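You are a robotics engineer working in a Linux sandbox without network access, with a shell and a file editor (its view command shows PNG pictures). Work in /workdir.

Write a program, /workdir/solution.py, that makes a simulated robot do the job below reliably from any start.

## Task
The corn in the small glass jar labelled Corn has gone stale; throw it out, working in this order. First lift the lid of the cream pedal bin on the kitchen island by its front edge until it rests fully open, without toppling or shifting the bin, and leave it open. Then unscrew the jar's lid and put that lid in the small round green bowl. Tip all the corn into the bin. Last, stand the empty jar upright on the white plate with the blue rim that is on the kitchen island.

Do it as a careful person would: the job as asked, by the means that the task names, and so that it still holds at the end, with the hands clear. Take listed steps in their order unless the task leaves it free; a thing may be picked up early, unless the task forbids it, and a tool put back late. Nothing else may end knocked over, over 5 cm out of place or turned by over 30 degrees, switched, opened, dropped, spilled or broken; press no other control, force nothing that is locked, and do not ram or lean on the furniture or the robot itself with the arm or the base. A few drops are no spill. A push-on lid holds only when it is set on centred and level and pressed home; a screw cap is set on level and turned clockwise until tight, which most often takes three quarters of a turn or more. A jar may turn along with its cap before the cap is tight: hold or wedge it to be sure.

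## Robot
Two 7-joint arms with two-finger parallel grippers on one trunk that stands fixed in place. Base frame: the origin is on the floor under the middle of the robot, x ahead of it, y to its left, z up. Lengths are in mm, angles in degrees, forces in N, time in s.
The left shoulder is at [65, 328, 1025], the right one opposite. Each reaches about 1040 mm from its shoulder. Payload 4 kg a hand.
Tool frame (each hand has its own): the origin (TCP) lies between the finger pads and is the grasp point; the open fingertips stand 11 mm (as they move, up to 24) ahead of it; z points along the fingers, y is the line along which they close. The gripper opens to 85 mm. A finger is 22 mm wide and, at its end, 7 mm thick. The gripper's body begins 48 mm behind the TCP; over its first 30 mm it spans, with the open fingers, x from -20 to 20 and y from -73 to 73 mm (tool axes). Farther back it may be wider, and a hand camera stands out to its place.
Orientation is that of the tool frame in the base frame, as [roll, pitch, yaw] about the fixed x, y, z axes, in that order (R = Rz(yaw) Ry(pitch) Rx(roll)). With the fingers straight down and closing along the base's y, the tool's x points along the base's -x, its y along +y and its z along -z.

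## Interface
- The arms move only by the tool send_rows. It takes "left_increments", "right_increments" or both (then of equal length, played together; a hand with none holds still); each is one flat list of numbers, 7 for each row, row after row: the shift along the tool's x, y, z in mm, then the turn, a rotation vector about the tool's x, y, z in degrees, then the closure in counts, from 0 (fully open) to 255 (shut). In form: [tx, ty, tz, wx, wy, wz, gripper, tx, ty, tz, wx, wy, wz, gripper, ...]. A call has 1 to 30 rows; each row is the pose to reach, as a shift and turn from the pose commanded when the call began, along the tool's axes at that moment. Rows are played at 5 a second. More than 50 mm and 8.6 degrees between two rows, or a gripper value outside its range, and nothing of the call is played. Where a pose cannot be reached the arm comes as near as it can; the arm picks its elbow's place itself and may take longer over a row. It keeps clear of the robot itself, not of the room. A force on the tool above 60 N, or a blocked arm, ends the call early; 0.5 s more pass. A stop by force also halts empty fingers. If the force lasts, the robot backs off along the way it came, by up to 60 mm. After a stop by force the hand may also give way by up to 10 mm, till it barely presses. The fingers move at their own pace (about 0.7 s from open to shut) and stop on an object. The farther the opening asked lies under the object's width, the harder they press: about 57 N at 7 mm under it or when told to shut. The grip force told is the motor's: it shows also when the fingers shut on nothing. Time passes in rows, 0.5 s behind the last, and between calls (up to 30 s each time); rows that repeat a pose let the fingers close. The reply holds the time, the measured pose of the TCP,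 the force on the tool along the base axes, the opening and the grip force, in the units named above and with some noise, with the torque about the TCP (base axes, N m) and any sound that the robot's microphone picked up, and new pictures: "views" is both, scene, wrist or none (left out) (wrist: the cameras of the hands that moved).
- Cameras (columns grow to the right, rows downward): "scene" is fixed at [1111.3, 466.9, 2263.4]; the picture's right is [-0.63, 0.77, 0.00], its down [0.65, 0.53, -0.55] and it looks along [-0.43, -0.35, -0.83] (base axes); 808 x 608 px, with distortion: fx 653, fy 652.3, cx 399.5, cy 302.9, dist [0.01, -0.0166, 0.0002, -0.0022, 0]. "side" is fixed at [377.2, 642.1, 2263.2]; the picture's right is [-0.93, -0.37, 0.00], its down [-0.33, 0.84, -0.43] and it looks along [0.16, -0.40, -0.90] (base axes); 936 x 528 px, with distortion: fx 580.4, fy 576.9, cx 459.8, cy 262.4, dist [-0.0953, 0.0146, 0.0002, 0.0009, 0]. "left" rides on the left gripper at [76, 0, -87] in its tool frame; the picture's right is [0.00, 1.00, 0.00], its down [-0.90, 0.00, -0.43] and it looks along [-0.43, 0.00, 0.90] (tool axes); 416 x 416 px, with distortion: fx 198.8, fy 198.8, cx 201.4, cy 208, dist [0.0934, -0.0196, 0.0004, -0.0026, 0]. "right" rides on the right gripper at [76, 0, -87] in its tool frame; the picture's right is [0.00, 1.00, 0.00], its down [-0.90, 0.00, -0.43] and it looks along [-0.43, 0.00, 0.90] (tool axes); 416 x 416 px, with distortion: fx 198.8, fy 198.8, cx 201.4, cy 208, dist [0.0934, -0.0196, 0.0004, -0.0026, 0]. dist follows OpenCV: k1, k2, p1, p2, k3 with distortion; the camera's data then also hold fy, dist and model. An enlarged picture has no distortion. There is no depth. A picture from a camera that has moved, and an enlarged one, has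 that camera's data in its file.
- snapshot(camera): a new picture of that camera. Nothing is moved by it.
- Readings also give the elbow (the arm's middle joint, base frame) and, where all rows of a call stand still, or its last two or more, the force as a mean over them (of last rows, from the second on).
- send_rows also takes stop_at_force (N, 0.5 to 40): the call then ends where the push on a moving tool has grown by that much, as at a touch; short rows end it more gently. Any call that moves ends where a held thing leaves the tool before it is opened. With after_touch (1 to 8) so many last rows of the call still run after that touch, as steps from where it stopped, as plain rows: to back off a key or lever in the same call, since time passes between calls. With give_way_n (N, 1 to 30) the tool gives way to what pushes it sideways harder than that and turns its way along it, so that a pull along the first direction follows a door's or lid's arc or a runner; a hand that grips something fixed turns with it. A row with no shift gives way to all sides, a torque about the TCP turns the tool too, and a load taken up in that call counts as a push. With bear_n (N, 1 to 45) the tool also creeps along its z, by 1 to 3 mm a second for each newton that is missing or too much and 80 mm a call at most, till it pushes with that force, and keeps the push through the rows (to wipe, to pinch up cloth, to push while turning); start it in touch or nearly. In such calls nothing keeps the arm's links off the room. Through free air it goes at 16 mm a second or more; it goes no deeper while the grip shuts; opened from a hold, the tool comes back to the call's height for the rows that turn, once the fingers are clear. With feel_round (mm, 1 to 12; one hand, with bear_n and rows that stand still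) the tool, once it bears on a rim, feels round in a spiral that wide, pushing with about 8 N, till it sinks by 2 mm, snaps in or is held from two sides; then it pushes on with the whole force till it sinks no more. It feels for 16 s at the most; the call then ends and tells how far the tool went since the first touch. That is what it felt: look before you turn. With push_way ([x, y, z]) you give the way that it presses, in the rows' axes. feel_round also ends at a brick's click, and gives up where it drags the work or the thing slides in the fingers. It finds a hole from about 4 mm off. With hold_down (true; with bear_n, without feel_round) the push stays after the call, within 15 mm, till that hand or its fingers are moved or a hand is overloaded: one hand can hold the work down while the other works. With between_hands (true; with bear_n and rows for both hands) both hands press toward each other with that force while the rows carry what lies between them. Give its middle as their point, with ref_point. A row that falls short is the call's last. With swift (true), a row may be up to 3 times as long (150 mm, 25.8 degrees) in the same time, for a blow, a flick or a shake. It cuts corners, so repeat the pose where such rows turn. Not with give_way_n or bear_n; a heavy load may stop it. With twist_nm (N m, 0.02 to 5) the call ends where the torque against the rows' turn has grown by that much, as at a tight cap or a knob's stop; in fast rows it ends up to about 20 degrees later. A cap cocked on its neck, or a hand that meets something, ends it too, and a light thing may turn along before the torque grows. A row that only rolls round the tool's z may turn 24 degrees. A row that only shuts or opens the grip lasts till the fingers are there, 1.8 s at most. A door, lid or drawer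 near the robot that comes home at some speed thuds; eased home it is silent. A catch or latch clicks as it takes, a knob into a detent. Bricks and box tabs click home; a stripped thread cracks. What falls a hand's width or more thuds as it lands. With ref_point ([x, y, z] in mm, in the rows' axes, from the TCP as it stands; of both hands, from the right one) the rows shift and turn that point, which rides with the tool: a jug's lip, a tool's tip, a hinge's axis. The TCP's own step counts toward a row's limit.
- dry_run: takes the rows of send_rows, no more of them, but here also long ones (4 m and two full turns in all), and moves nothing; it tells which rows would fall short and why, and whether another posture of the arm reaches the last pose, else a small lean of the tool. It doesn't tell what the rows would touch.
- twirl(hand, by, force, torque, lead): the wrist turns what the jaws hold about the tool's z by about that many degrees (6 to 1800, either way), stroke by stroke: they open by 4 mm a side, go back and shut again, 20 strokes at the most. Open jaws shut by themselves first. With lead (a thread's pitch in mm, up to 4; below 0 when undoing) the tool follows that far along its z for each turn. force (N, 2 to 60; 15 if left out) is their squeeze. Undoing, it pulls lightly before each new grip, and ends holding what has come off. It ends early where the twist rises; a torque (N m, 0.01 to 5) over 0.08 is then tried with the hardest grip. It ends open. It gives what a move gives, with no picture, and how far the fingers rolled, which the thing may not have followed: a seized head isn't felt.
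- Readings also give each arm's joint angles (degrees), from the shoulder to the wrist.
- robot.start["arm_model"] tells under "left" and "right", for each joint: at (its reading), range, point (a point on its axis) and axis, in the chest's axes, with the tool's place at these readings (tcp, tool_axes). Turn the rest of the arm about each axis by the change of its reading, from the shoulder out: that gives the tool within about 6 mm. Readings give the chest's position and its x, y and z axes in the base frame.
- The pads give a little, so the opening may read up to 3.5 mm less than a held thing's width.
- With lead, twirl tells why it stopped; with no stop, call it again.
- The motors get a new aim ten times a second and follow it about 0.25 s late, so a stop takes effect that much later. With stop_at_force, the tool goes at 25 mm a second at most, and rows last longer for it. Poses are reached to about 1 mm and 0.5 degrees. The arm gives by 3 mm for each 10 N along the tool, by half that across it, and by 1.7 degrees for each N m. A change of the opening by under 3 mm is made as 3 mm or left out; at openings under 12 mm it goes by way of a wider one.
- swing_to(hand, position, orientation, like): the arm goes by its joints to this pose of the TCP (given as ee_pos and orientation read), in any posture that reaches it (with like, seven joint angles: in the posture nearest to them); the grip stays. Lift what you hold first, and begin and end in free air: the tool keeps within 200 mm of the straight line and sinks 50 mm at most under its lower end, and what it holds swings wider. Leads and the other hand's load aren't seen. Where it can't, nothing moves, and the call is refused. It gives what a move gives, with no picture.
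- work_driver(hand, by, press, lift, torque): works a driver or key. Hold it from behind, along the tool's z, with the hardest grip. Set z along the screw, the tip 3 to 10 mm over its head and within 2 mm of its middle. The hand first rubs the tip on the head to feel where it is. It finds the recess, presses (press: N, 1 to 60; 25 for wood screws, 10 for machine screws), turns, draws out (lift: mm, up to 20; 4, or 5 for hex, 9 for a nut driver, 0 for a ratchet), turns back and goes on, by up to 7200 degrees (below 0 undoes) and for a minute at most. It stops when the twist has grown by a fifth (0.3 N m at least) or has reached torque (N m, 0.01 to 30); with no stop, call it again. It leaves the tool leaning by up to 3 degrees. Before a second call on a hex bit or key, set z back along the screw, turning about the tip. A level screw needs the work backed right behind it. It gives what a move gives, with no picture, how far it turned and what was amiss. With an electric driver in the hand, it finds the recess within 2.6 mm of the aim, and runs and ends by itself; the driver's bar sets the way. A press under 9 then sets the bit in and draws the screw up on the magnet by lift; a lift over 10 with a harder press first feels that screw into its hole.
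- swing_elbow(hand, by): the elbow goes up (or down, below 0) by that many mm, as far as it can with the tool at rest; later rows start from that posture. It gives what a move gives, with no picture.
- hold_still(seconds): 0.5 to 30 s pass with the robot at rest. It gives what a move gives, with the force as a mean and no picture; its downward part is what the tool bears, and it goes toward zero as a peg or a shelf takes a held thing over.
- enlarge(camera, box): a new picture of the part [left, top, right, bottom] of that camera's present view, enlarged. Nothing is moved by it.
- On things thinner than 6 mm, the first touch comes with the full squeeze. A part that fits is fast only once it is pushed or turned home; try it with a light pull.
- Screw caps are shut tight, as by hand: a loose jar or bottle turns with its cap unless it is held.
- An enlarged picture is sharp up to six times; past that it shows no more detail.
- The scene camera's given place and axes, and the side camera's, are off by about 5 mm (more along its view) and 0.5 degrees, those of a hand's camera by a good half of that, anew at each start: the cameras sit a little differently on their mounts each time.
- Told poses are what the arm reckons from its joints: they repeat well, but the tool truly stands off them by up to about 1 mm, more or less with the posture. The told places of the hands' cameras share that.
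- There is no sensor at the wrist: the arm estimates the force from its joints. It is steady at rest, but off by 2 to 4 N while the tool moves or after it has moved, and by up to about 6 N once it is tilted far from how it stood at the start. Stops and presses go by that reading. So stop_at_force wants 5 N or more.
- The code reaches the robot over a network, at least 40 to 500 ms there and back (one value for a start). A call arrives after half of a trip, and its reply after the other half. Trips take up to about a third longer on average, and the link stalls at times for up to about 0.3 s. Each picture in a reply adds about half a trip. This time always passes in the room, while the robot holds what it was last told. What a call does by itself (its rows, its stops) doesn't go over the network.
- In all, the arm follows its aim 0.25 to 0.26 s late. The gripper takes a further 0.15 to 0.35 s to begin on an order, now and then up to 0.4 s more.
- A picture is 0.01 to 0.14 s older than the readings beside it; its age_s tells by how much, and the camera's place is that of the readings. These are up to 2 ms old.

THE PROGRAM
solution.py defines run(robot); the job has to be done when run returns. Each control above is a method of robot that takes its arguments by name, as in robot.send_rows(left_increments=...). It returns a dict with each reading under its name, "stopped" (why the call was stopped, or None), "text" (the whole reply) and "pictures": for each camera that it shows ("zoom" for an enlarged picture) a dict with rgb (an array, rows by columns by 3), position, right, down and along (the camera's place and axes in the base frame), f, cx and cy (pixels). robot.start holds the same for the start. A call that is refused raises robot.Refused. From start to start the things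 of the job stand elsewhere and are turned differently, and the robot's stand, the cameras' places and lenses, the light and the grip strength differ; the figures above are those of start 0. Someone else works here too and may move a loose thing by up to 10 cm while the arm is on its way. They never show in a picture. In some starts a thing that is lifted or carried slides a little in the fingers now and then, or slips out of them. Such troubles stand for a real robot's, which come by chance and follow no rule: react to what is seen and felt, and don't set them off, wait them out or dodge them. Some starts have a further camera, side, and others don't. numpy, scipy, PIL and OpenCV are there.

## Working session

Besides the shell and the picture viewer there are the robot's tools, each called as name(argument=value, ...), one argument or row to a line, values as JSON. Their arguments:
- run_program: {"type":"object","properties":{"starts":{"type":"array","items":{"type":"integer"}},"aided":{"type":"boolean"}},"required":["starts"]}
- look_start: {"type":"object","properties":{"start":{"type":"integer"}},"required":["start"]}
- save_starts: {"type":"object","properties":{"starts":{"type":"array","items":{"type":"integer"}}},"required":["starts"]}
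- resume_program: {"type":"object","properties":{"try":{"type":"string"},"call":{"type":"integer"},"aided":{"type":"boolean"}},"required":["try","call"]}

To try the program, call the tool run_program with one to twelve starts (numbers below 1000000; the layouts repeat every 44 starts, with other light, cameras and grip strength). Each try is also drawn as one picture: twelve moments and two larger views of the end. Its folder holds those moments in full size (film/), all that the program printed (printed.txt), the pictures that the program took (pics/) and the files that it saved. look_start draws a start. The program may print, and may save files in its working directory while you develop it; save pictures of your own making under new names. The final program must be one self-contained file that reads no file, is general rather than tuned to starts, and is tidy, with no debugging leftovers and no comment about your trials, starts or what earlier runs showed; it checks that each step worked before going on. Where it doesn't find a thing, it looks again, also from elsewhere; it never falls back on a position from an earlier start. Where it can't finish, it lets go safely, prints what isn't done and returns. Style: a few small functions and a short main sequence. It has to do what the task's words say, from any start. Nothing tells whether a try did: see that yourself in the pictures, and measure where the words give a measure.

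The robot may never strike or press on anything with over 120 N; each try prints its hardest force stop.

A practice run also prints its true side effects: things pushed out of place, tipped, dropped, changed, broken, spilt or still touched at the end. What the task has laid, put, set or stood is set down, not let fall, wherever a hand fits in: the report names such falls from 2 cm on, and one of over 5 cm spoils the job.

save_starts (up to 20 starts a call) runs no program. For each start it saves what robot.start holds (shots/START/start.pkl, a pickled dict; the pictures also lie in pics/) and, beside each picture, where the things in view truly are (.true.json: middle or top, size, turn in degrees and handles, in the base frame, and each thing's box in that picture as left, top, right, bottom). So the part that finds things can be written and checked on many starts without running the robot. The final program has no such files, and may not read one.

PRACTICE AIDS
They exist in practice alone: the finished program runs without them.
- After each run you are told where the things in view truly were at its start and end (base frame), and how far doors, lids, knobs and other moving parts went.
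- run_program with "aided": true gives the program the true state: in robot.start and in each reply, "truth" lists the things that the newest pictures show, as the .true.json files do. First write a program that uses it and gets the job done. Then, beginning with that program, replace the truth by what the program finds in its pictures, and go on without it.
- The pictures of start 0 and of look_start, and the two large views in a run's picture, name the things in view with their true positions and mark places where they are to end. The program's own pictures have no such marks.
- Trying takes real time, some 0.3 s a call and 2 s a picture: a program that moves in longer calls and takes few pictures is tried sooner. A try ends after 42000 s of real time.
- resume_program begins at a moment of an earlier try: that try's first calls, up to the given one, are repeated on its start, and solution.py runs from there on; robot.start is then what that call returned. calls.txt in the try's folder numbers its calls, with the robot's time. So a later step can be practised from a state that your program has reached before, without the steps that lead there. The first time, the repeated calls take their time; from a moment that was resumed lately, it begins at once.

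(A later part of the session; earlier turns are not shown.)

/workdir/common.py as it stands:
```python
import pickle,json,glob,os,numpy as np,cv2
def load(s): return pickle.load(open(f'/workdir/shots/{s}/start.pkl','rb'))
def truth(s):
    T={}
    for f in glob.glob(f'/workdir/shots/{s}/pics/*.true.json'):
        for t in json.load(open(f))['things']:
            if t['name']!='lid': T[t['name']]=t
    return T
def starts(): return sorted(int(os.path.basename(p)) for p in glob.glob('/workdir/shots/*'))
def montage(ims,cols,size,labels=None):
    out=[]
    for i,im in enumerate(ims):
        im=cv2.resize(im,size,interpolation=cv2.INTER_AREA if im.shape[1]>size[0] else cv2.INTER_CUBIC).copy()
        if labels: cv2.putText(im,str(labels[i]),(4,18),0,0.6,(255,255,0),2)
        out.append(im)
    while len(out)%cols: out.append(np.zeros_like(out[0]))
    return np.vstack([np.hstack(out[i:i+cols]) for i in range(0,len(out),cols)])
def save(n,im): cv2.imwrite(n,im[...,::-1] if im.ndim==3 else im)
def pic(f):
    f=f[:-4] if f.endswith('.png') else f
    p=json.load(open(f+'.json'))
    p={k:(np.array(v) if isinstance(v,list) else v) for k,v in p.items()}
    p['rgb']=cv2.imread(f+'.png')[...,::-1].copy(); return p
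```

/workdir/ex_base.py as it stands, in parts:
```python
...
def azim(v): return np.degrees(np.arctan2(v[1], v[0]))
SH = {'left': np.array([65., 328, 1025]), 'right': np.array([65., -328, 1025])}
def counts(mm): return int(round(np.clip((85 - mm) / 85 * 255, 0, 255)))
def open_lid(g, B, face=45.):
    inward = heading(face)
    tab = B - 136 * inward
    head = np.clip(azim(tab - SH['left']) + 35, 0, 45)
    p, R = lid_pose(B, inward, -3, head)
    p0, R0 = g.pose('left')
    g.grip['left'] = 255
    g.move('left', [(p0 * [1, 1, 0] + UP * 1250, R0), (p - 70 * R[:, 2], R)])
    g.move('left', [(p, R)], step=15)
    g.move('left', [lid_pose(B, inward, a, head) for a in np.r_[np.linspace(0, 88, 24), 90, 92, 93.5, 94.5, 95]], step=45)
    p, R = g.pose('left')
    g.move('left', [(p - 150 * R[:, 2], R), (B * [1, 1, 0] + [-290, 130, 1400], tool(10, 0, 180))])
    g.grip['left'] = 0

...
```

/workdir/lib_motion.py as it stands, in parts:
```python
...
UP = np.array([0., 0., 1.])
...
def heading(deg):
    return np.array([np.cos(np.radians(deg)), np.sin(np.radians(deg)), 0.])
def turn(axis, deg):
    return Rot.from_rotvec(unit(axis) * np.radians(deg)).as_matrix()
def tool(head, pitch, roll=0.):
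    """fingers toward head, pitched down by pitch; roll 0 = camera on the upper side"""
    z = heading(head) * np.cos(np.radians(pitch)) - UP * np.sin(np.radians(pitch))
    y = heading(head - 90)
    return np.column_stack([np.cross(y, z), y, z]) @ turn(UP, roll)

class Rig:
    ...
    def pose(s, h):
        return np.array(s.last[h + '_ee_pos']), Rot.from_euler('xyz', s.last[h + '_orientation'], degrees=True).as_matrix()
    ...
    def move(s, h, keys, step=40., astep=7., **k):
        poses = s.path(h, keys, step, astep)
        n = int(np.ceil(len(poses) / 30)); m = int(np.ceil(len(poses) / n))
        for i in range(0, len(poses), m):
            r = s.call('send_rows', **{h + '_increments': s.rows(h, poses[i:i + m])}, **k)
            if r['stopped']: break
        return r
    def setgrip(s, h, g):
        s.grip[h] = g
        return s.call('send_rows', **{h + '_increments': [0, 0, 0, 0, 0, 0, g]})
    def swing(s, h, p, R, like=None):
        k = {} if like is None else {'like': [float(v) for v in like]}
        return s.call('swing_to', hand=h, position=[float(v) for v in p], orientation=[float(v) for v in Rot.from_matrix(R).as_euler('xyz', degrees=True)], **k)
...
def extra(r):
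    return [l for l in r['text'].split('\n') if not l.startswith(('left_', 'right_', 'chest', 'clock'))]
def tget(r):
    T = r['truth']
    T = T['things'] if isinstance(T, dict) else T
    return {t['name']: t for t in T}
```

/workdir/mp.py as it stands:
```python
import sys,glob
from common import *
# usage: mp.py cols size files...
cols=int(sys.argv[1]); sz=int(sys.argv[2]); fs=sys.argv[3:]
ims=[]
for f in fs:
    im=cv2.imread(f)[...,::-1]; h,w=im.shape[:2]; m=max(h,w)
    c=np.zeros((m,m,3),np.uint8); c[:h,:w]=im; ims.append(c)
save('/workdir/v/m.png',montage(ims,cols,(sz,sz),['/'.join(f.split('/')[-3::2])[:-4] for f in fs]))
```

```bash
cd /workdir; head -n 16 runs/010_start1/printed.txt | cut -c1-330; python3 mp.py 4 460 $(ls runs/010_start1/pics/*left.png | sed -n '2,5p') $(ls runs/010_start1/pics/*right.png | sed -n '2,3p;4p;6p;7,9p;11p') ; ls runs/010_start1/pics/*png | tr '\n' ' ' | sed 's/runs.010_start1.pics.//g'
```

```text
lid up t 69.2 [379.6, 331.7, 1184.0] [179.7, -0.1, 120.0] F [0.1, 1.6, -2.1] T [-0.26, 0.01, -0.01] op 64.8 52.5 q [58.8, -0.6, 59.4, 81.6, 0.7, 98.6, -119.2] el [67.9, 333.9, 1446.1] 
wait t 74.1 [498.0, 15.3, 1400.7] [130.8, -90.0, 88.1] F [1.3, 1.4, -3.8] T [0.04, -0.2, -0.09] op 75.6 52.1 q [10.5, -8.9, -21.8, 105.2, 43.1, -9.9, -45.9] el [-5.1, -348.1, 1440.1] 
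look t 76.6 [560.1, 310.1, 1121.2] [179.8, 0.0, 120.3] F [0.0, -1.5, 0.0] T [0.22, 0.04, 0.07] op 64.8 52.4 q [30.1, 32.0, 56.9, 59.9, -26.8, 99.8, -103.0] el [261.0, 223.0, 1379.0] 
over t 79.0 [524.1, 374.0, 1018.7] [-179.7, 0.1, 119.7] F [-0.1, -1.4, -0.5] T [0.22, 0.14, 0.15] op 64.8 52.4 q [29.9, 30.3, 58.3, 83.9, -26.0, 80.3, -90.4] el [253.0, 228.9, 1384.9] 
down t 83.0 [523.7, 374.6, 965.3] [179.5, 0.0, 120.1] F [-1.3, -1.1, 2.7] T [0.09, -0.21, 0.01] op 64.8 52.0 q [29.7, 32.7, 56.5, 91.1, -28.3, 71.2, -88.4] el [264.9, 222.0, 1376.0] stopped in row 10 (left hand): the force on the tool changed by as much as was asked; the commanded pose now lies on the row's line, as far along as
["left joints allow a turn about the tool's z of: [350.0, -120.0]", "stopped in row 10 (left hand): the force on the tool changed by as much as was asked; the commanded pose now lies on the row's line, as far along as the tool got"]
[('enamel bowl', [523.0, 376.0, 961.0], 0), ('lid', [525.0, 374.0, 955.0], 1), ('lid', [700.0, 445.0, 1052.0], 0)]
open t 84.6 [523.2, 375.4, 965.7] [179.8, 0.3, 120.1] F [-1.7, -0.1, 1.1] T [-0.05, -0.21, 0.0] op 74.4 0.8 q [29.3, 32.6, 56.4, 90.9, -28.5, 71.6, -88.1] el [265.9, 224.1, 1376.2] 
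["left joints allow a turn about the tool's z of: [350.0, -120.0]"]
[('enamel bowl', [523.0, 376.0, 961.0], 0), ('lid', [524.0, 375.0, 953.0], 0), ('lid', [700.0, 445.0, 1052.0], 0)]
over bin t 92.9 [693.3, 168.9, 1385.9] [137.3, -90.0, 81.0] F [1.7, -1.2, -4.3] T [0.12, -0.08, 0.27] op 75.6 51.7 q [34.3, 26.0, -6.3, 67.5, -25.3, -3.9, 27.9] el [215.0, -231.1, 1403.0] 
roll 70 t 95.8 [726.5, 127.3, 1384.5] [90.0, -19.9, 128.6] F [1.3, 0.4, -6.4] T [0.29, -0.19, 0.0] op 75.6 51.5 q [21.3, 27.6, -18.4, 66.4, 16.9, -2.8, 61.7] el [241.9, -265.0, 1399.0] 
["right joints allow a turn about the tool's z of: [360.0, -190.0]"]
roll 110 t 99.4 [727.4, 128.4, 1384.6] [90.0, 19.8, 128.6] F [1.5, -0.4, -5.3] T [0.14, -0.23, 0.12] op 75.6 51.3 q [23.2, 27.4, -15.1, 66.2, 36.9, -3.2, 79.9] el [239.2, -259.0, 1398.8] 
["right joints allow a turn about the tool's z of: [360.0, -150.0]"]
roll 140 t 102.3 [715.5, 141.4, 1385.3] [89.8, 50.0, 128.4] F [2.0, 0.1, -4.7] T [0.28, -0.27, 0.13] op 75.6 51.7 q [31.9, 26.1, -3.3, 67.2, 48.1, -5.0, 93.5] el [220.0, -237.0, 1403.1] 
033_right.png 038_left.png 039_left.png 042_left.png 043_left.png 045_left.png 048_right.png 048_scene.png 049_right.png 049_scene.png 050_right.png 050_scene.png 051_right.png 051_scene.png 052_right.png 052_scene.png 053_right.png 053_scene.png 054_right.png 054_scene.png 055_right.png 055_scene.png 056_right.png 056_scene.png 058_right.png 058_scene.png 
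```

View /workdir/v/m.png

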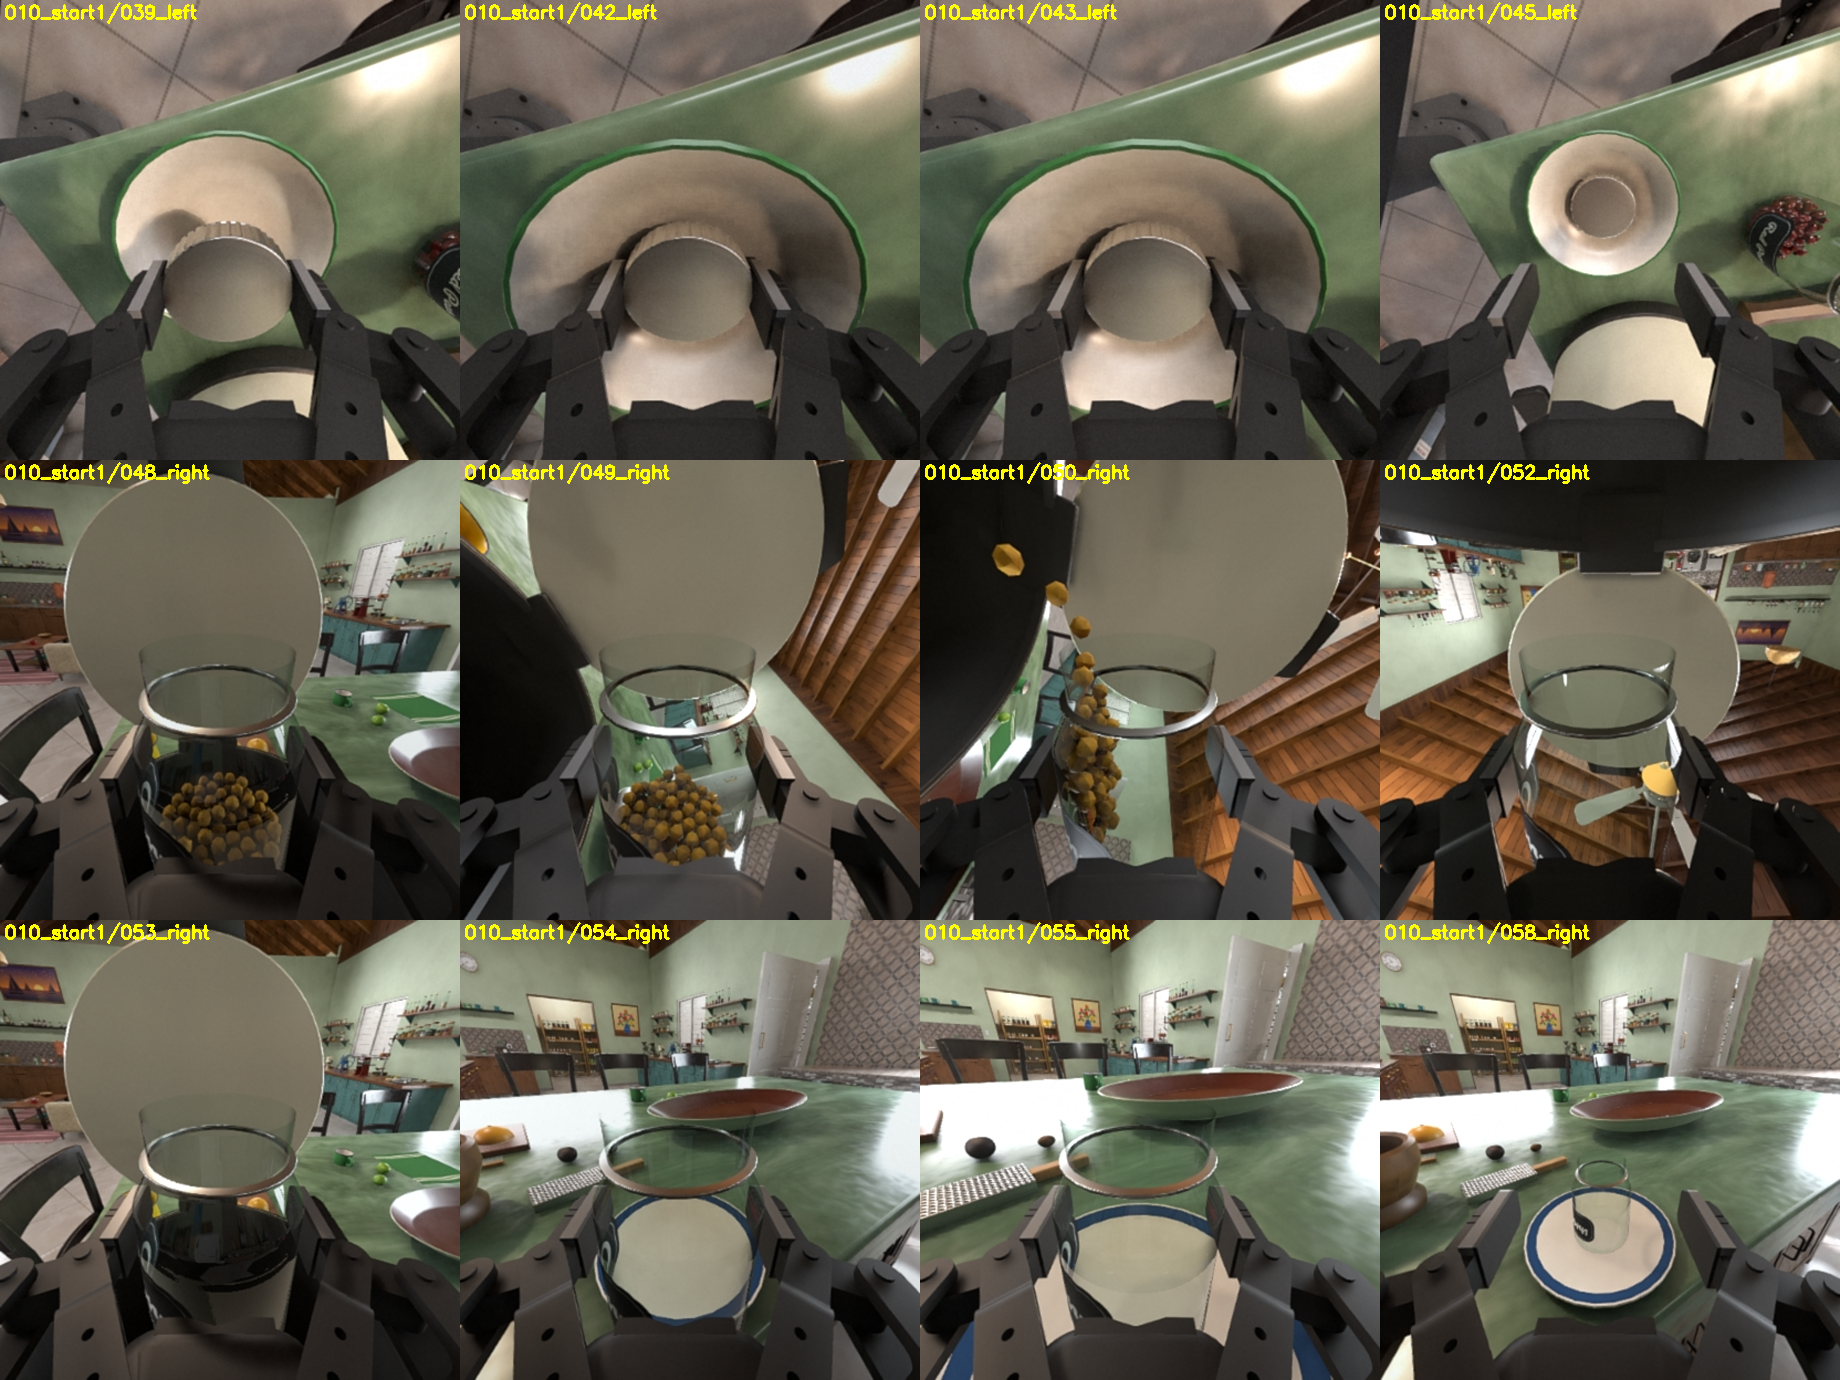

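```bash
cd /workdir; cat > ex6.py <<'E'
import json, warnings
warnings.simplefilter('ignore')
class LogRig(Rig):
    log = []
    tag = ''
    def call(s, name, **k):
        r = Rig.call(s, name, **k)
        s.log.append(dict(tag=s.tag, name=name, t=r.get('clock'), truth=r.get('truth'), stopped=r['stopped'], extra=extra(r), **{k: v for k, v in r.items() if k.startswith(('left_', 'right_'))}))
        json.dump(s.log, open('log.json', 'w'))
        if r['stopped'] and 'as much as was asked' not in r['stopped'] and name != 'twirl': print(s.tag, 'STOP', r['stopped'])
        for l in extra(r):
            if 'reach' in l or 'sound' in l.lower() or 'heard' in l: print(s.tag, l)
        return r
    def where(s, n):
        for cam in ('scene', 'side', 'left', 'right'):
            T = tget(s.call('snapshot', camera=cam))
            if n in T: return np.array(T[n]['centre']) * [1, 1, 0]

def run(robot):
    g = LogRig(robot)
    T = tget(robot.start)
    B = np.array(T['pedal bin']['centre']) * [1, 1, 0]
    g.tag = 'lid'; open_lid(g, B, T['pedal bin']['yaw'] + 90)
    g.tag = 'tojar'
    for attempt in range(3):
        for d in (120, 60, 0):
            J = g.where('corn storage jar')
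            h = azim(J - SH['left']); R = tool(h, 65, 180); p = J + UP * 1059
            g.move('left', [(p - d * R[:, 2], R)], step=40 if d > 100 else 20)
        g.tag = 'grip'; g.setgrip('left', 255)
        g.tag = 'lift'; g.move('left', [(p + UP * 130, R)], step=20, views='wrist')
        if g.last['left_opening'] > 55 and not g.last['stopped']: break
        print('lost jar'); g.setgrip('left', 0)
    H = np.array([380., 330, 1010])
    g.tag = 'carry'; g.move('left', [(H + UP * 178, tool(0, 65, 180)), (H + UP * 119, tool(0, 65, 180))], step=25, views='wrist')
    RR = tool(75, 0)
    g.tag = 'swing'; g.swing('right', H + UP * 62 - 200 * RR[:, 2], RR, like=[30, 41, -20, 131, 15, -67, 17])
    g.tag = 'approach'; g.move('right', [(H + UP * 62 - 100 * RR[:, 2], RR)], views='wrist')
    T = tget(g.last); C = np.array(T['corn storage jar']['centre']); print('jar in left', C - H, T['corn storage jar']['tilt']); H = C - UP * 59
    g.move('right', [(H + UP * 62 - 80 * RR[:, 2], RR), (H + UP * 62, RR)], step=15)
    g.tag = 'take'; g.setgrip('right', 255)
    if g.last['right_opening'] < 60: return
    g.setgrip('left', 0)
    p, R = g.pose('left')
    RL = tool(-10, 90, 180)
    g.tag = 'regrip'; g.move('left', [(p + UP * 50, R), (H + UP * 168, RL)], views='wrist')
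    T = tget(g.last); C = np.array(T['corn storage jar']['centre']); print('jar in right', C - H, T['corn storage jar']['tilt']); H = C - UP * 59
    g.move('left', [(H + UP * 123, RL)], step=15)
    g.tag = 'twirl'
    for k in range(4):
        r = g.call('twirl', hand='left', by=-720, force=40, torque=3, lead=-3); print(extra(r))
        if r['left_opening'] < 66: break
    g.grip['left'] = 255
    p, R = g.pose('left')
    g.tag = 'lidup'; g.move('left', [(p + UP * 45, R)], step=15, stop_at_force=12)
    q, Q = g.pose('right')
    B = g.where('pedal bin'); a = azim(B - SH['right'])
    g.tag = 'wait'; g.move('right', [(q - 200 * Q[:, 2], Q), (B - 260 * heading(a) + UP * 1400, tool(a, 0))], step=30, views='wrist')
    p, R0 = g.pose('left'); q7 = g.last['left_joint angles'][6]
    R = tool(120, 90); dturn = (120 - azim(R0[:, 0]) + 180) % 360 - 180
    print('q7', q7, 'turn', dturn)
    if abs(q7 - dturn) > 160: dturn -= 360 * np.sign(dturn)
    g.tag = 'tobowl'; g.move('left', [(p, turn(UP, dturn * k / 4) @ R0) for k in range(1, 5)])
    for z in (1120, 1020, 985):
        W = g.where('enamel bowl')
        g.move('left', [(W + UP * z, R)], step=25)
    g.tag = 'down'; g.move('left', [(W + UP * 950, R)], step=3, stop_at_force=6, views='wrist')
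    g.setgrip('left', counts(74))
    p, R = g.pose('left')
    g.tag = 'away'; g.move('left', [(p + UP * 150, R), (np.array([330, 450, 1150]), R)], step=30)
    B = g.where('pedal bin')
    def pour(roll):
        R = tool(a, 0, roll)
        return B - 10 * heading(45) + UP * 1385 - 58 * R[:, 0] * [1, 1, 0], R
    g.tag = 'overbin'; g.move('right', [pour(0)], step=30, views='wrist')
    g.tag = 'pour'; g.move('right', [pour(-x) for x in np.r_[np.linspace(0, 70, 11)[1:], np.linspace(70, 140, 21)[1:], np.linspace(140, 180, 9)[1:]]], astep=8, views='wrist')
    g.tag = 'back'; g.move('right', [pour(-x) for x in np.linspace(180, 0, 25)[1:]], astep=8, views='wrist')
    P = g.where('plate'); b = azim(P - SH['right']); R = tool(b, 0)
    g.tag = 'toplate'; g.move('right', [(P - 120 * R[:, 2] + UP * 1385, R), (P - 120 * R[:, 2] + UP * 1100, R)], step=30)
    for z in (1060, 1030):
        P = g.where('plate'); g.move('right', [(P + UP * z, R)], step=20)
    g.tag = 'set'; g.move('right', [(P + UP * 985, R)], step=3, stop_at_force=6, views='wrist')
    g.setgrip('right', 0)
    p, R = g.pose('right')
    g.move('right', [(p - 70 * R[:, 2] + UP * 10, R), (p - 150 * R[:, 2] + UP * 100, R)], step=15, views='wrist')
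E
cat lib_motion.py ex_base.py ex6.py > solution.py
```

```text
(no output)
```

run_program(
  starts=[2,3,6,22],
  aided=true,
)

```text
start 2: the program ran to its end; ended at 121 s after 48 calls; force stops 0; side effects: none; picture: runs/011_start2/film.png
truly, at the start (base frame, mm): pedal bin lid middle [664.0, 211.0, 1303.0], turned to -0.0 degrees (shut 0.0, open 94.0); corn storage jar middle [627.0, 582.0, 999.0], turned 130.0 degrees; enamel bowl middle [457.0, 374.0, 961.0], turned 123.0 degrees; pedal bin middle [665.0, 212.0, 1112.0], turned -45.0 degrees; plate middle [980.0, -82.0, 949.0], turned 47.0 degrees; pedal middle [559.0, 106.0, 979.0], turned to -0.0 degrees (shut 0.0, open 6.0); lid middle [665.0, 481.0, 1052.0], turned -55.0 degrees; red peas storage jar middle [665.0, 481.0, 999.0], turned -55.0 degrees; lid middle [627.0, 582.0, 1052.0], turned 130.0 degrees
truly, at the end (base frame, mm): pedal bin lid middle [769.0, 317.0, 1414.0], turned to 94.0 degrees (shut 0.0, open 94.0); corn storage jar middle [980.0, -82.0, 1003.0], turned 46.0 degrees; enamel bowl middle [457.0, 374.0, 961.0], turned 122.0 degrees; pedal bin middle [665.0, 212.0, 1112.0], turned -45.0 degrees; plate middle [979.0, -82.0, 949.0], turned 47.0 degrees; lid middle [457.0, 374.0, 953.0], turned 56.0 degrees; nutmeg grater middle [1039.0, 106.0, 948.0], turned 143.0 degrees; lid middle [665.0, 481.0, 1052.0], turned -55.0 degrees; red peas storage jar middle [665.0, 481.0, 999.0], turned -55.0 degrees; pedal middle [559.0, 106.0, 979.0], turned to -0.0 degrees (shut 0.0, open 6.0); wooden mortar middle [905.0, 269.0, 993.0], turned 135.0 degrees; nutmeg middle [1160.0, 141.0, 950.0], turned 135.0 degrees
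truly, parts that move: pedal bin lid turns from 0 (shut) to 94 (open) degrees: -0 at the start, -0 to 94 on the way, 94 at the end; pedal turns from 0 (shut) to 6 (open) degrees: -0 at the start, -0 to -0 on the way, -0 at the end
jar in left [ 1.  0. 56.] 0
jar in right [-1.  1. 59.] 0
['fingers rolled: -310.0', 'strokes: 2', 'stopped: it has come off its thread and is still held']
q7 -119.0 turn 2.842170943040401e-14

start 3: the program ran to its end; ended at 148 s after 66 calls; force stops 0; side effects: none; picture: runs/011_start3/film.png
truly, at the start (base frame, mm): pedal bin lid middle [699.0, 247.0, 1303.0], turned to -0.0 degrees (shut 0.0, open 94.0); corn storage jar middle [698.0, 653.0, 999.0], turned -44.0 degrees; enamel bowl middle [443.0, 394.0, 961.0], turned 133.0 degrees; pedal bin middle [700.0, 247.0, 1112.0], turned -45.0 degrees; plate middle [897.0, 11.0, 949.0], turned -142.0 degrees; pedal middle [594.0, 141.0, 979.0], turned to -0.0 degrees (shut 0.0, open 6.0); lid middle [700.0, 516.0, 1052.0], turned -55.0 degrees; red peas storage jar middle [700.0, 516.0, 999.0], turned -55.0 degrees
truly, at the end (base frame, mm): pedal bin lid middle [805.0, 352.0, 1414.0], turned to 94.0 degrees (shut 0.0, open 94.0); corn storage jar middle [894.0, 10.0, 1003.0], turned -143.0 degrees; enamel bowl middle [443.0, 393.0, 961.0], turned 133.0 degrees; pedal bin middle [700.0, 247.0, 1112.0], turned -45.0 degrees; plate middle [897.0, 11.0, 949.0], turned -142.0 degrees; lid middle [444.0, 393.0, 953.0], turned -126.0 degrees; pedal middle [594.0, 141.0, 979.0], turned to -0.0 degrees (shut 0.0, open 6.0); lid middle [700.0, 516.0, 1052.0], turned -55.0 degrees; nutmeg grater middle [1075.0, 141.0, 948.0], turned 143.0 degrees; red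 peas storage jar middle [700.0, 516.0, 999.0], turned -55.0 degrees; wooden mortar middle [940.0, 304.0, 993.0], turned 135.0 degrees
truly, parts that move: pedal bin lid turns from 0 (shut) to 94 (open) degrees: -0 at the start, -0 to 94 on the way, 94 at the end; pedal turns from 0 (shut) to 6 (open) degrees: -0 at the start, -0 to -0 on the way, -0 at the end
lift STOP stopped in row 6 (left hand): the held thing left the tool; the commanded pose is now the measured one
lost jar
lift STOP stopped in row 5 (left hand): the held thing left the tool; the commanded pose is now the measured one
lost jar
jar in left [ 1. -1. 61.] 0
jar in right [ 0.  1. 59.] 0
['fingers rolled: -310.0', 'strokes: 2', 'stopped: it has come off its thread and is still held']
q7 -119.4 turn -0.4000000000000341

start 6: the program ran to its end; ended at 118 s after 48 calls; force stops 0; side effects: none; picture: runs/011_start6/film.png
truly, at the start (base frame, mm): pedal bin lid middle [664.0, 282.0, 1303.0], turned to -0.0 degrees (shut 0.0, open 94.0); corn storage jar middle [654.0, 675.0, 999.0], turned -55.0 degrees; enamel bowl middle [515.0, 443.0, 961.0], turned 142.0 degrees; pedal bin middle [665.0, 283.0, 1112.0], turned -45.0 degrees; plate middle [923.0, -39.0, 949.0], turned 70.0 degrees; pedal middle [559.0, 177.0, 979.0], turned to -0.0 degrees (shut 0.0, open 6.0); lid middle [665.0, 552.0, 1052.0], turned -55.0 degrees; red peas storage jar middle [665.0, 552.0, 999.0], turned -55.0 degrees; lid middle [654.0, 675.0, 1052.0], turned -55.0 degrees
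truly, at the end (base frame, mm): pedal bin lid middle [769.0, 387.0, 1414.0], turned to 94.0 degrees (shut 0.0, open 94.0); corn storage jar middle [923.0, -41.0, 1003.0], turned -145.0 degrees; enamel bowl middle [515.0, 443.0, 961.0], turned 142.0 degrees; pedal bin middle [665.0, 283.0, 1112.0], turned -45.0 degrees; plate middle [923.0, -39.0, 949.0], turned 70.0 degrees; lid middle [515.0, 443.0, 953.0], turned -136.0 degrees; lid middle [665.0, 552.0, 1052.0], turned -55.0 degrees; pedal middle [559.0, 177.0, 979.0], turned to -0.0 degrees (shut 0.0, open 6.0); red peas storage jar middle [665.0, 552.0, 999.0], turned -55.0 degrees; nutmeg grater middle [1039.0, 177.0, 948.0], turned 143.0 degrees
truly, parts that move: pedal bin lid turns from 0 (shut) to 94 (open) degrees: -0 at the start, -0 to 94 on the way, 94 at the end; pedal turns from 0 (shut) to 6 (open) degrees: -0 at the start, -0 to -0 on the way, -0 at the end
jar in left [ 0.  0. 59.] 0
jar in right [ 0.  0. 59.] 0
['fingers rolled: -310.0', 'strokes: 2', 'stopped: it has come off its thread and is still held']
q7 -119.3 turn -0.30000000000001137

start 22: the program ran to its end; ended at 120 s after 48 calls; force stops 0; side effects: spilled 44 ml or g; island bowl was pushed out of place; bin was pushed out of place; something was spilt; picture: runs/011_start22/film.png
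truly, at the start (base frame, mm): pedal bin lid middle [664.0, -71.0, 1303.0], turned to -0.0 degrees (shut 0.0, open 94.0); corn storage jar middle [663.0, 338.0, 999.0], turned -138.0 degrees; enamel bowl middle [493.0, 101.0, 961.0], turned 67.0 degrees; pedal bin middle [665.0, -71.0, 1112.0], turned -45.0 degrees; plate middle [908.0, -362.0, 949.0], turned -61.0 degrees; pedal middle [559.0, -177.0, 979.0], turned to -0.0 degrees (shut 0.0, open 6.0); lid middle [663.0, 338.0, 1052.0], turned -138.0 degrees; lid middle [665.0, 198.0, 1052.0], turned -55.0 degrees; red peas storage jar middle [665.0, 198.0, 999.0], turned -55.0 degrees
truly, at the end (base frame, mm): pedal bin lid middle [574.0, -14.0, 1306.0], turned to -0.0 degrees (shut 0.0, open 94.0); corn storage jar middle [909.0, -362.0, 1003.0], turned 143.0 degrees; enamel bowl middle [456.0, 143.0, 961.0], turned 57.0 degrees; pedal bin middle [571.0, -9.0, 1115.0], turned 8.0 degrees; plate middle [908.0, -362.0, 949.0], turned -61.0 degrees; pedal middle [590.0, -156.0, 979.0], turned to -0.0 degrees (shut 0.0, open 6.0); nutmeg grater middle [1039.0, -177.0, 948.0], turned 143.0 degrees; lid middle [458.0, 138.0, 953.0], turned 161.0 degrees; wooden mortar middle [905.0, -14.0, 993.0], turned 135.0 degrees; lid middle [665.0, 198.0, 1052.0], turned -55.0 degrees; red peas storage jar middle [665.0, 198.0, 999.0], turned -55.0 degrees
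truly, parts that move: pedal bin lid turns from 0 (shut) to 94 (open) degrees: -0 at the start, -0 to 94 on the way, -0 at the end; pedal turns from 0 (shut) to 6 (open) degrees: -0 at the start, -0 to -0 on the way, -0 at the end
jar in left [ 0. -1. 59.] 0
jar in right [ 1.  1. 59.] 0
['fingers rolled: -310.0', 'strokes: 2', 'stopped: it has come off its thread and is still held']
wait right hand out of reach, approached as far as the arm can: row 10 (row 10: joint 4 at its end (1 is at the shoulder); short by 19.0 mm and 2.0 degrees)
q7 -118.5 turn 0.30000000000001137
back heard: click
toplate heard: thud
```

```bash
cd /workdir; cat > lg.py <<'E'
import sys,json
L=json.load(open(f'/workdir/runs/{sys.argv[1]}/log.json')); tags=sys.argv[3:]; h=sys.argv[2]
for i,e in enumerate(L):
    if tags and e['tag'] not in tags: continue
    T={t['name']:t for t in e['truth'] or []}
    s=' '.join(f"{n[:5]}{[int(v) for v in T[n]['centre']]}/{T[n]['tilt']}" for n in('corn storage jar','enamel bowl','pedal bin','plate') if n in T)
    print(i+1,e['tag'],e['name'][:5],e['t'],e.get(h+'_ee_pos',''),e.get(h+'_opening',''),e.get(h+'_grasp_force',''),'el',e.get(h+'_elbow',''),s,(e['stopped'] or '')[:60])
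E
python3 lg.py 011_start3 left tojar grip lift | cut -c1-200; python3 lg.py 011_start22 right wait tobowl away overbin| cut -c1-220
```

```text
5 tojar snaps None    el  corn [698, 653, 999]/0 ename[443, 394, 961]/0 pedal[700, 247, 1112]/0 plate[897, 11, 949]/0 
6 tojar send_ 19.9 [651.1, 630.9, 1167.9] 85.1 0.0 el [257.0, 578.0, 1302.1] corn [698, 653, 999]/0 ename[443, 394, 961]/0 pedal[700, 247, 1112]/0 plate[897, 11, 949]/0 
7 tojar snaps None    el  corn [698, 653, 999]/0 ename[443, 394, 961]/0 pedal[700, 247, 1112]/0 plate[897, 11, 949]/0 
8 tojar send_ 21.8 [675.7, 641.9, 1112.9] 85.1 0.1 el [268.9, 596.0, 1275.0] corn [698, 653, 999]/0 ename[443, 394, 961]/0 pedal[700, 247, 1112]/0 plate[897, 11, 949]/0 
9 tojar snaps None    el  corn [698, 653, 999]/0 ename[443, 394, 961]/0 pedal[700, 247, 1112]/0 plate[897, 11, 949]/0 
10 tojar send_ 23.5 [697.8, 652.1, 1059.3] 85.1 0.0 el [281.9, 609.0, 1248.1] corn [698, 653, 999]/0 ename[443, 394, 961]/0 pedal[700, 247, 1112]/0 plate[897, 11, 949]/0 
11 grip send_ 26.7 [697.9, 652.5, 1059.5] 64.1 69.0 el [281.9, 609.0, 1248.1] corn [698, 652, 999]/0 ename[443, 394, 961]/0 pedal[700, 247, 1112]/0 plate[897, 11, 949]/0 
12 lift send_ 28.6 [698.6, 652.6, 1151.6] 0.0 25.7 el [312.0, 555.0, 1275.7] corn [700, 652, 999]/0 ename[443, 394, 961]/0 pedal[700, 247, 1112]/0 plate[897, 11, 949]/0 stopped in row 6 (left hand): t
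13 lift send_ 30.4 [698.4, 652.6, 1152.1] 85.1 0.0 el [310.8, 555.0, 1277.1] corn [700, 652, 999]/0 ename[443, 394, 961]/0 pedal[700, 247, 1112]/0 plate[897, 11, 949]/0 
14 lift snaps None    el  corn [700, 652, 999]/0 ename[443, 394, 961]/0 pedal[700, 247, 1112]/0 plate[897, 11, 949]/0 
15 lift send_ 31.9 [654.3, 629.0, 1166.9] 85.1 0.1 el [258.1, 579.0, 1301.1] corn [700, 652, 999]/0 ename[443, 394, 961]/0 pedal[700, 247, 1112]/0 plate[897, 11, 949]/0 
16 lift snaps None    el  corn [700, 652, 999]/0 ename[443, 394, 961]/0 pedal[700, 247, 1112]/0 plate[897, 11, 949]/0 
17 lift send_ 33.5 [677.7, 640.9, 1113.4] 85.1 0.0 el [271.9, 593.9, 1275.0] corn [700, 652, 999]/0 ename[443, 394, 961]/0 pedal[700, 247, 1112]/0 plate[897, 11, 949]/0 
18 lift snaps None    el  corn [700, 652, 999]/0 ename[443, 394, 961]/0 pedal[700, 247, 1112]/0 plate[897, 11, 949]/0 
19 lift send_ 35.2 [700.1, 651.5, 1059.8] 85.1 0.1 el [283.8, 608.9, 1246.9] corn [700, 652, 999]/0 ename[443, 394, 961]/0 pedal[700, 247, 1112]/0 plate[897, 11, 949]/0 
20 grip send_ 37.5 [699.8, 651.6, 1059.6] 63.5 69.0 el [283.1, 609.1, 1246.8] corn [700, 651, 999]/0 ename[443, 394, 961]/0 pedal[700, 247, 1112]/0 plate[897, 11, 949]/0 
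21 lift send_ 39.5 [699.6, 651.9, 1143.0] 0.0 24.7 el [308.0, 561.0, 1274.1] corn [701, 648, 999]/0 ename[443, 394, 961]/0 pedal[700, 247, 1112]/0 plate[897, 11, 949]/0 stopped in row 5 (left hand): t
22 lift send_ 41.5 [699.7, 651.9, 1142.7] 85.1 0.1 el [308.0, 561.0, 1274.1] corn [701, 648, 999]/0 ename[443, 394, 961]/0 pedal[700, 247, 1112]/0 plate[897, 11, 949]/0 
23 lift snaps None    el  corn [701, 648, 999]/0 ename[443, 394, 961]/0 pedal[700, 247, 1112]/0 plate[897, 11, 949]/0 
24 lift send_ 43.0 [654.8, 624.9, 1168.3] 85.1 0.1 el [260.0, 576.9, 1301.9] corn [701, 648, 999]/0 ename[443, 394, 961]/0 pedal[700, 247, 1112]/0 plate[897, 11, 949]/0 
25 lift snaps None    el  corn [701, 648, 999]/0 ename[443, 394, 961]/0 pedal[700, 247, 1112]/0 plate[897, 11, 949]/0 
26 lift send_ 44.9 [679.8, 637.2, 1112.7] 85.1 0.0 el [272.0, 594.0, 1275.0] corn [701, 648, 999]/0 ename[443, 394, 961]/0 pedal[700, 247, 1112]/0 plate[897, 11, 949]/0 
27 lift snaps None    el  corn [701, 648, 999]/0 ename[443, 394, 961]/0 pedal[700, 247, 1112]/0 plate[897, 11, 949]/0 
28 lift send_ 46.6 [699.9, 647.0, 1059.5] 85.1 0.6 el [283.1, 608.9, 1248.1] corn [701, 648, 999]/0 ename[443, 394, 961]/0 pedal[700, 247, 1112]/0 plate[897, 11, 949]/0 
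29 grip send_ 48.9 [699.9, 647.9, 1059.5] 63.5 68.9 el [284.0, 608.0, 1248.1] corn [701, 648, 999]/0 ename[443, 394, 961]/0 pedal[700, 247, 1112]/0 plate[897, 11, 949]/0 
30 lift send_ 51.3 [701.7, 647.8, 1188.3] 63.5 69.0 el [349.9, 500.0, 1279.1] corn [703, 649, 1128]/0 ename[443, 394, 961]/0 pedal[700, 247, 1112]/0 plate[897, 11, 949]/0 
24 wait send_ 69.5 [343.6, 91.8, 1119.6] 75.2 64.3 el [373.0, -411.1, 1294.0] corn [345, 93, 1117]/0 ename[493, 101, 961]/0 pedal[665, -71, 1112]/0 plate[908, -362, 949]/0 
25 tobowl send_ 70.9 [344.0, 91.5, 1120.4] 75.2 64.1 el [372.0, -411.2, 1295.0] corn [345, 93, 1118]/0 ename[493, 101, 961]/0 pedal[665, -71, 1112]/0 plate[908, -362, 949]/0 
26 tobowl snaps None    el  corn [345, 93, 1118]/0 ename[493, 101, 961]/0 pedal[665, -71, 1112]/0 plate[908, -362, 949]/0 
27 tobowl send_ 73.9 [344.0, 91.5, 1120.4] 75.2 63.7 el [372.0, -411.2, 1295.0] corn [345, 93, 1118]/0 ename[493, 101, 961]/0 pedal[665, -71, 1112]/0 plate[908, -362, 949]/0 
28 tobowl snaps None    el  corn [345, 93, 1118]/0 ename[493, 101, 961]/0 pedal[665, -71, 1112]/0 plate[908, -362, 949]/0 
29 tobowl send_ 75.4 [344.0, 91.5, 1120.3] 75.2 63.8 el [372.0, -411.2, 1295.0] corn [345, 93, 1118]/0 ename[493, 101, 961]/0 pedal[665, -71, 1112]/0 plate[908, -362, 949]/0 
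30 tobowl snaps None    el  corn [345, 93, 1118]/0 ename[493, 101, 961]/0 pedal[665, -71, 1112]/0 plate[908, -362, 949]/0 
31 tobowl send_ 76.6 [344.1, 91.5, 1120.4] 75.2 64.0 el [372.0, -411.2, 1295.0] corn [345, 93, 1118]/0 ename[493, 101, 961]/0 pedal[665, -71, 1112]/0 plate[908, -362, 949]/0 
34 away send_ 84.8 [344.1, 91.4, 1120.3] 75.2 63.2 el [372.0, -411.2, 1295.0] corn [345, 93, 1117]/0 ename[493, 101, 961]/0 pedal[665, -71, 1112]/0 plate[908, -362, 949]/0 
35 away snaps None    el  corn [345, 93, 1118]/0 ename[493, 101, 961]/0 pedal[665, -71, 1112]/0 plate[908, -362, 949]/0 
36 overbin send_ 88.6 [654.0, -73.3, 1386.7] 75.2 62.9 el [127.2, -390.8, 1435.8] corn [655, -73, 1384]/0 ename[493, 101, 961]/0 pedal[733, -117, 1148]/23 plate[908, -362, 949]/0 
```

View /workdir/runs/011_start22/film.png

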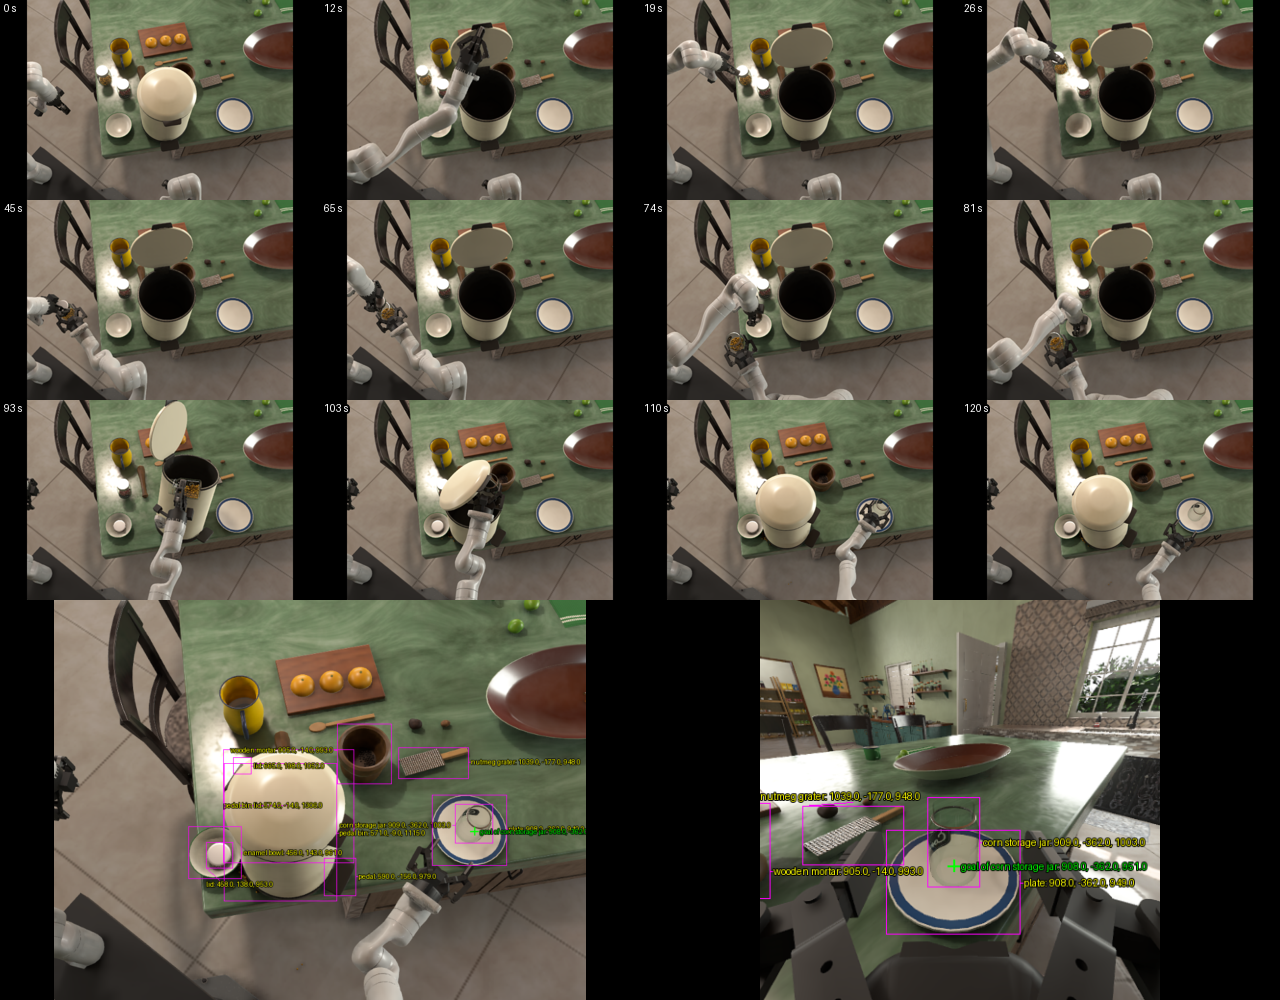

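```bash
cd /workdir; python3 - <<'E'
s=open('ex6.py').read()
s=s.replace("""    g.tag = 'lid'; open_lid(g, B, T['pedal bin']['yaw'] + 90)
""","""    g.tag = 'lid'; open_lid(g, B, T['pedal bin']['yaw'] + 90)
    g.tag = 'survey'; g.move('left', [(np.array([400, B[1] + 330, 1230]), tool(10, 70, 180))], views='wrist')
""")
s=s.replace("""        for d in (120, 60, 0):
            J = g.where('corn storage jar')
""","""        J = g.where('corn storage jar')
        for d in (120, 60, 0):
            J = np.array(tget(g.last).get('corn storage jar', {'centre': J})['centre']) * [1, 1, 0]
""").replace("step=40 if d > 100 else 20)","step=40 if d > 100 else 20, views='wrist')").replace("range(3):\n        J","range(6):\n        J")
s=s.replace("tool(0, 65, 180)","tool(-15, 65, 180)")
s=s.replace("""    g.tag = 'wait'; g.move('right', [(q - 200 * Q[:, 2], Q), (B - 260 * heading(a) + UP * 1400, tool(a, 0))], step=30, views='wrist')""",
"""    q = q - 170 * Q[:, 2]
    g.tag = 'wait'; g.move('right', [(q, Q), (q * [1, 1, 0] + UP * 1400, Q), (B - 150 * heading(a) + UP * 1420, tool(a, 0))], step=30, views='wrist')""")
s=s.replace("""    for z in (1120, 1020, 985):
        W = g.where('enamel bowl')
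        g.move('left', [(W + UP * z, R)], step=25)""","""    W = g.where('enamel bowl')
    for z in (1140, 1040, 985):
        W = np.array(tget(g.last).get('enamel bowl', {'centre': W})['centre']) * [1, 1, 0]
        g.move('left', [(W + UP * z, R)], step=25, views='wrist')""")
s=s.replace("""g.move('left', [(p + UP * 150, R), (np.array([330, 450, 1150]), R)], step=30)""","""g.move('left', [(p + UP * 120, R)], step=30, views='wrist'); g.move('left', [(np.array([330, 450, 1150]), R)])""")
s=s.replace("""(P - 120 * R[:, 2] + UP * 1100, R)], step=30)
    for z in (1060, 1030):
        P = g.where('plate'); g.move('right', [(P + UP * z, R)], step=20)""","""(P - 200 * R[:, 2] + UP * 1060, R)], step=30, views='wrist')
    P = g.where('plate')
    for d in (100, 0):
        P = np.array(tget(g.last).get('plate', {'centre': P})['centre']) * [1, 1, 0]; g.move('right', [(P + UP * 1045 - d * R[:, 2], R)], step=20, views='wrist')""")
s=s.replace("g.move('right', [(H + UP * 62 - 80 * RR[:, 2], RR), (H + UP * 62, RR)], step=15)","g.move('right', [(H + UP * 62 - 80 * RR[:, 2], RR), (H + UP * 62, RR)], step=15, views='wrist')")
s=s.replace("(H + UP * 168, RL)], views='wrist')","(H + UP * 168, RL)], views='wrist'); g.call('snapshot', camera='right')")
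s=s.replace("        json.dump(s.log","        s.log[-1]['pics'] = {c: p['position'].tolist() for c, p in r['pictures'].items()}\n        json.dump(s.log")
s=s.replace("    g.tag = 'lid'; open_lid","    g.tag = 'lid'; open_lid")
open('ex6.py','w').write(s)
s=open('ex_base.py').read()
s=s.replace("""    g.grip['left'] = 255
    g.move('left', [(p0 * [1, 1, 0] + UP * 1250, R0), (p - 70 * R[:, 2], R)])
""","""    g.move('left', [(p0 * [1, 1, 0] + UP * 1250, R0), (p - 100 * R[:, 2] + UP * 60, tool(head, 25, 180))], views='wrist')
    g.move('left', [(p - 70 * R[:, 2], R)], views='wrist')
    g.setgrip('left', 255)
""").replace("""    g.move('left', [(p - 150 * R[:, 2], R), (B * [1, 1, 0] + [-290, 130, 1400], tool(10, 0, 180))])
    g.grip['left'] = 0""","""    g.move('left', [(p - 150 * R[:, 2], R)])
    g.grip['left'] = 0
    g.move('left', [(B * [1, 1, 0] + [-230, 130, 1440], tool(10, 20, 180))], views='wrist')""")
open('ex_base.py','w').write(s)
E
cat lib_motion.py ex_base.py ex6.py > solution.py
```

```text
(no output)
```

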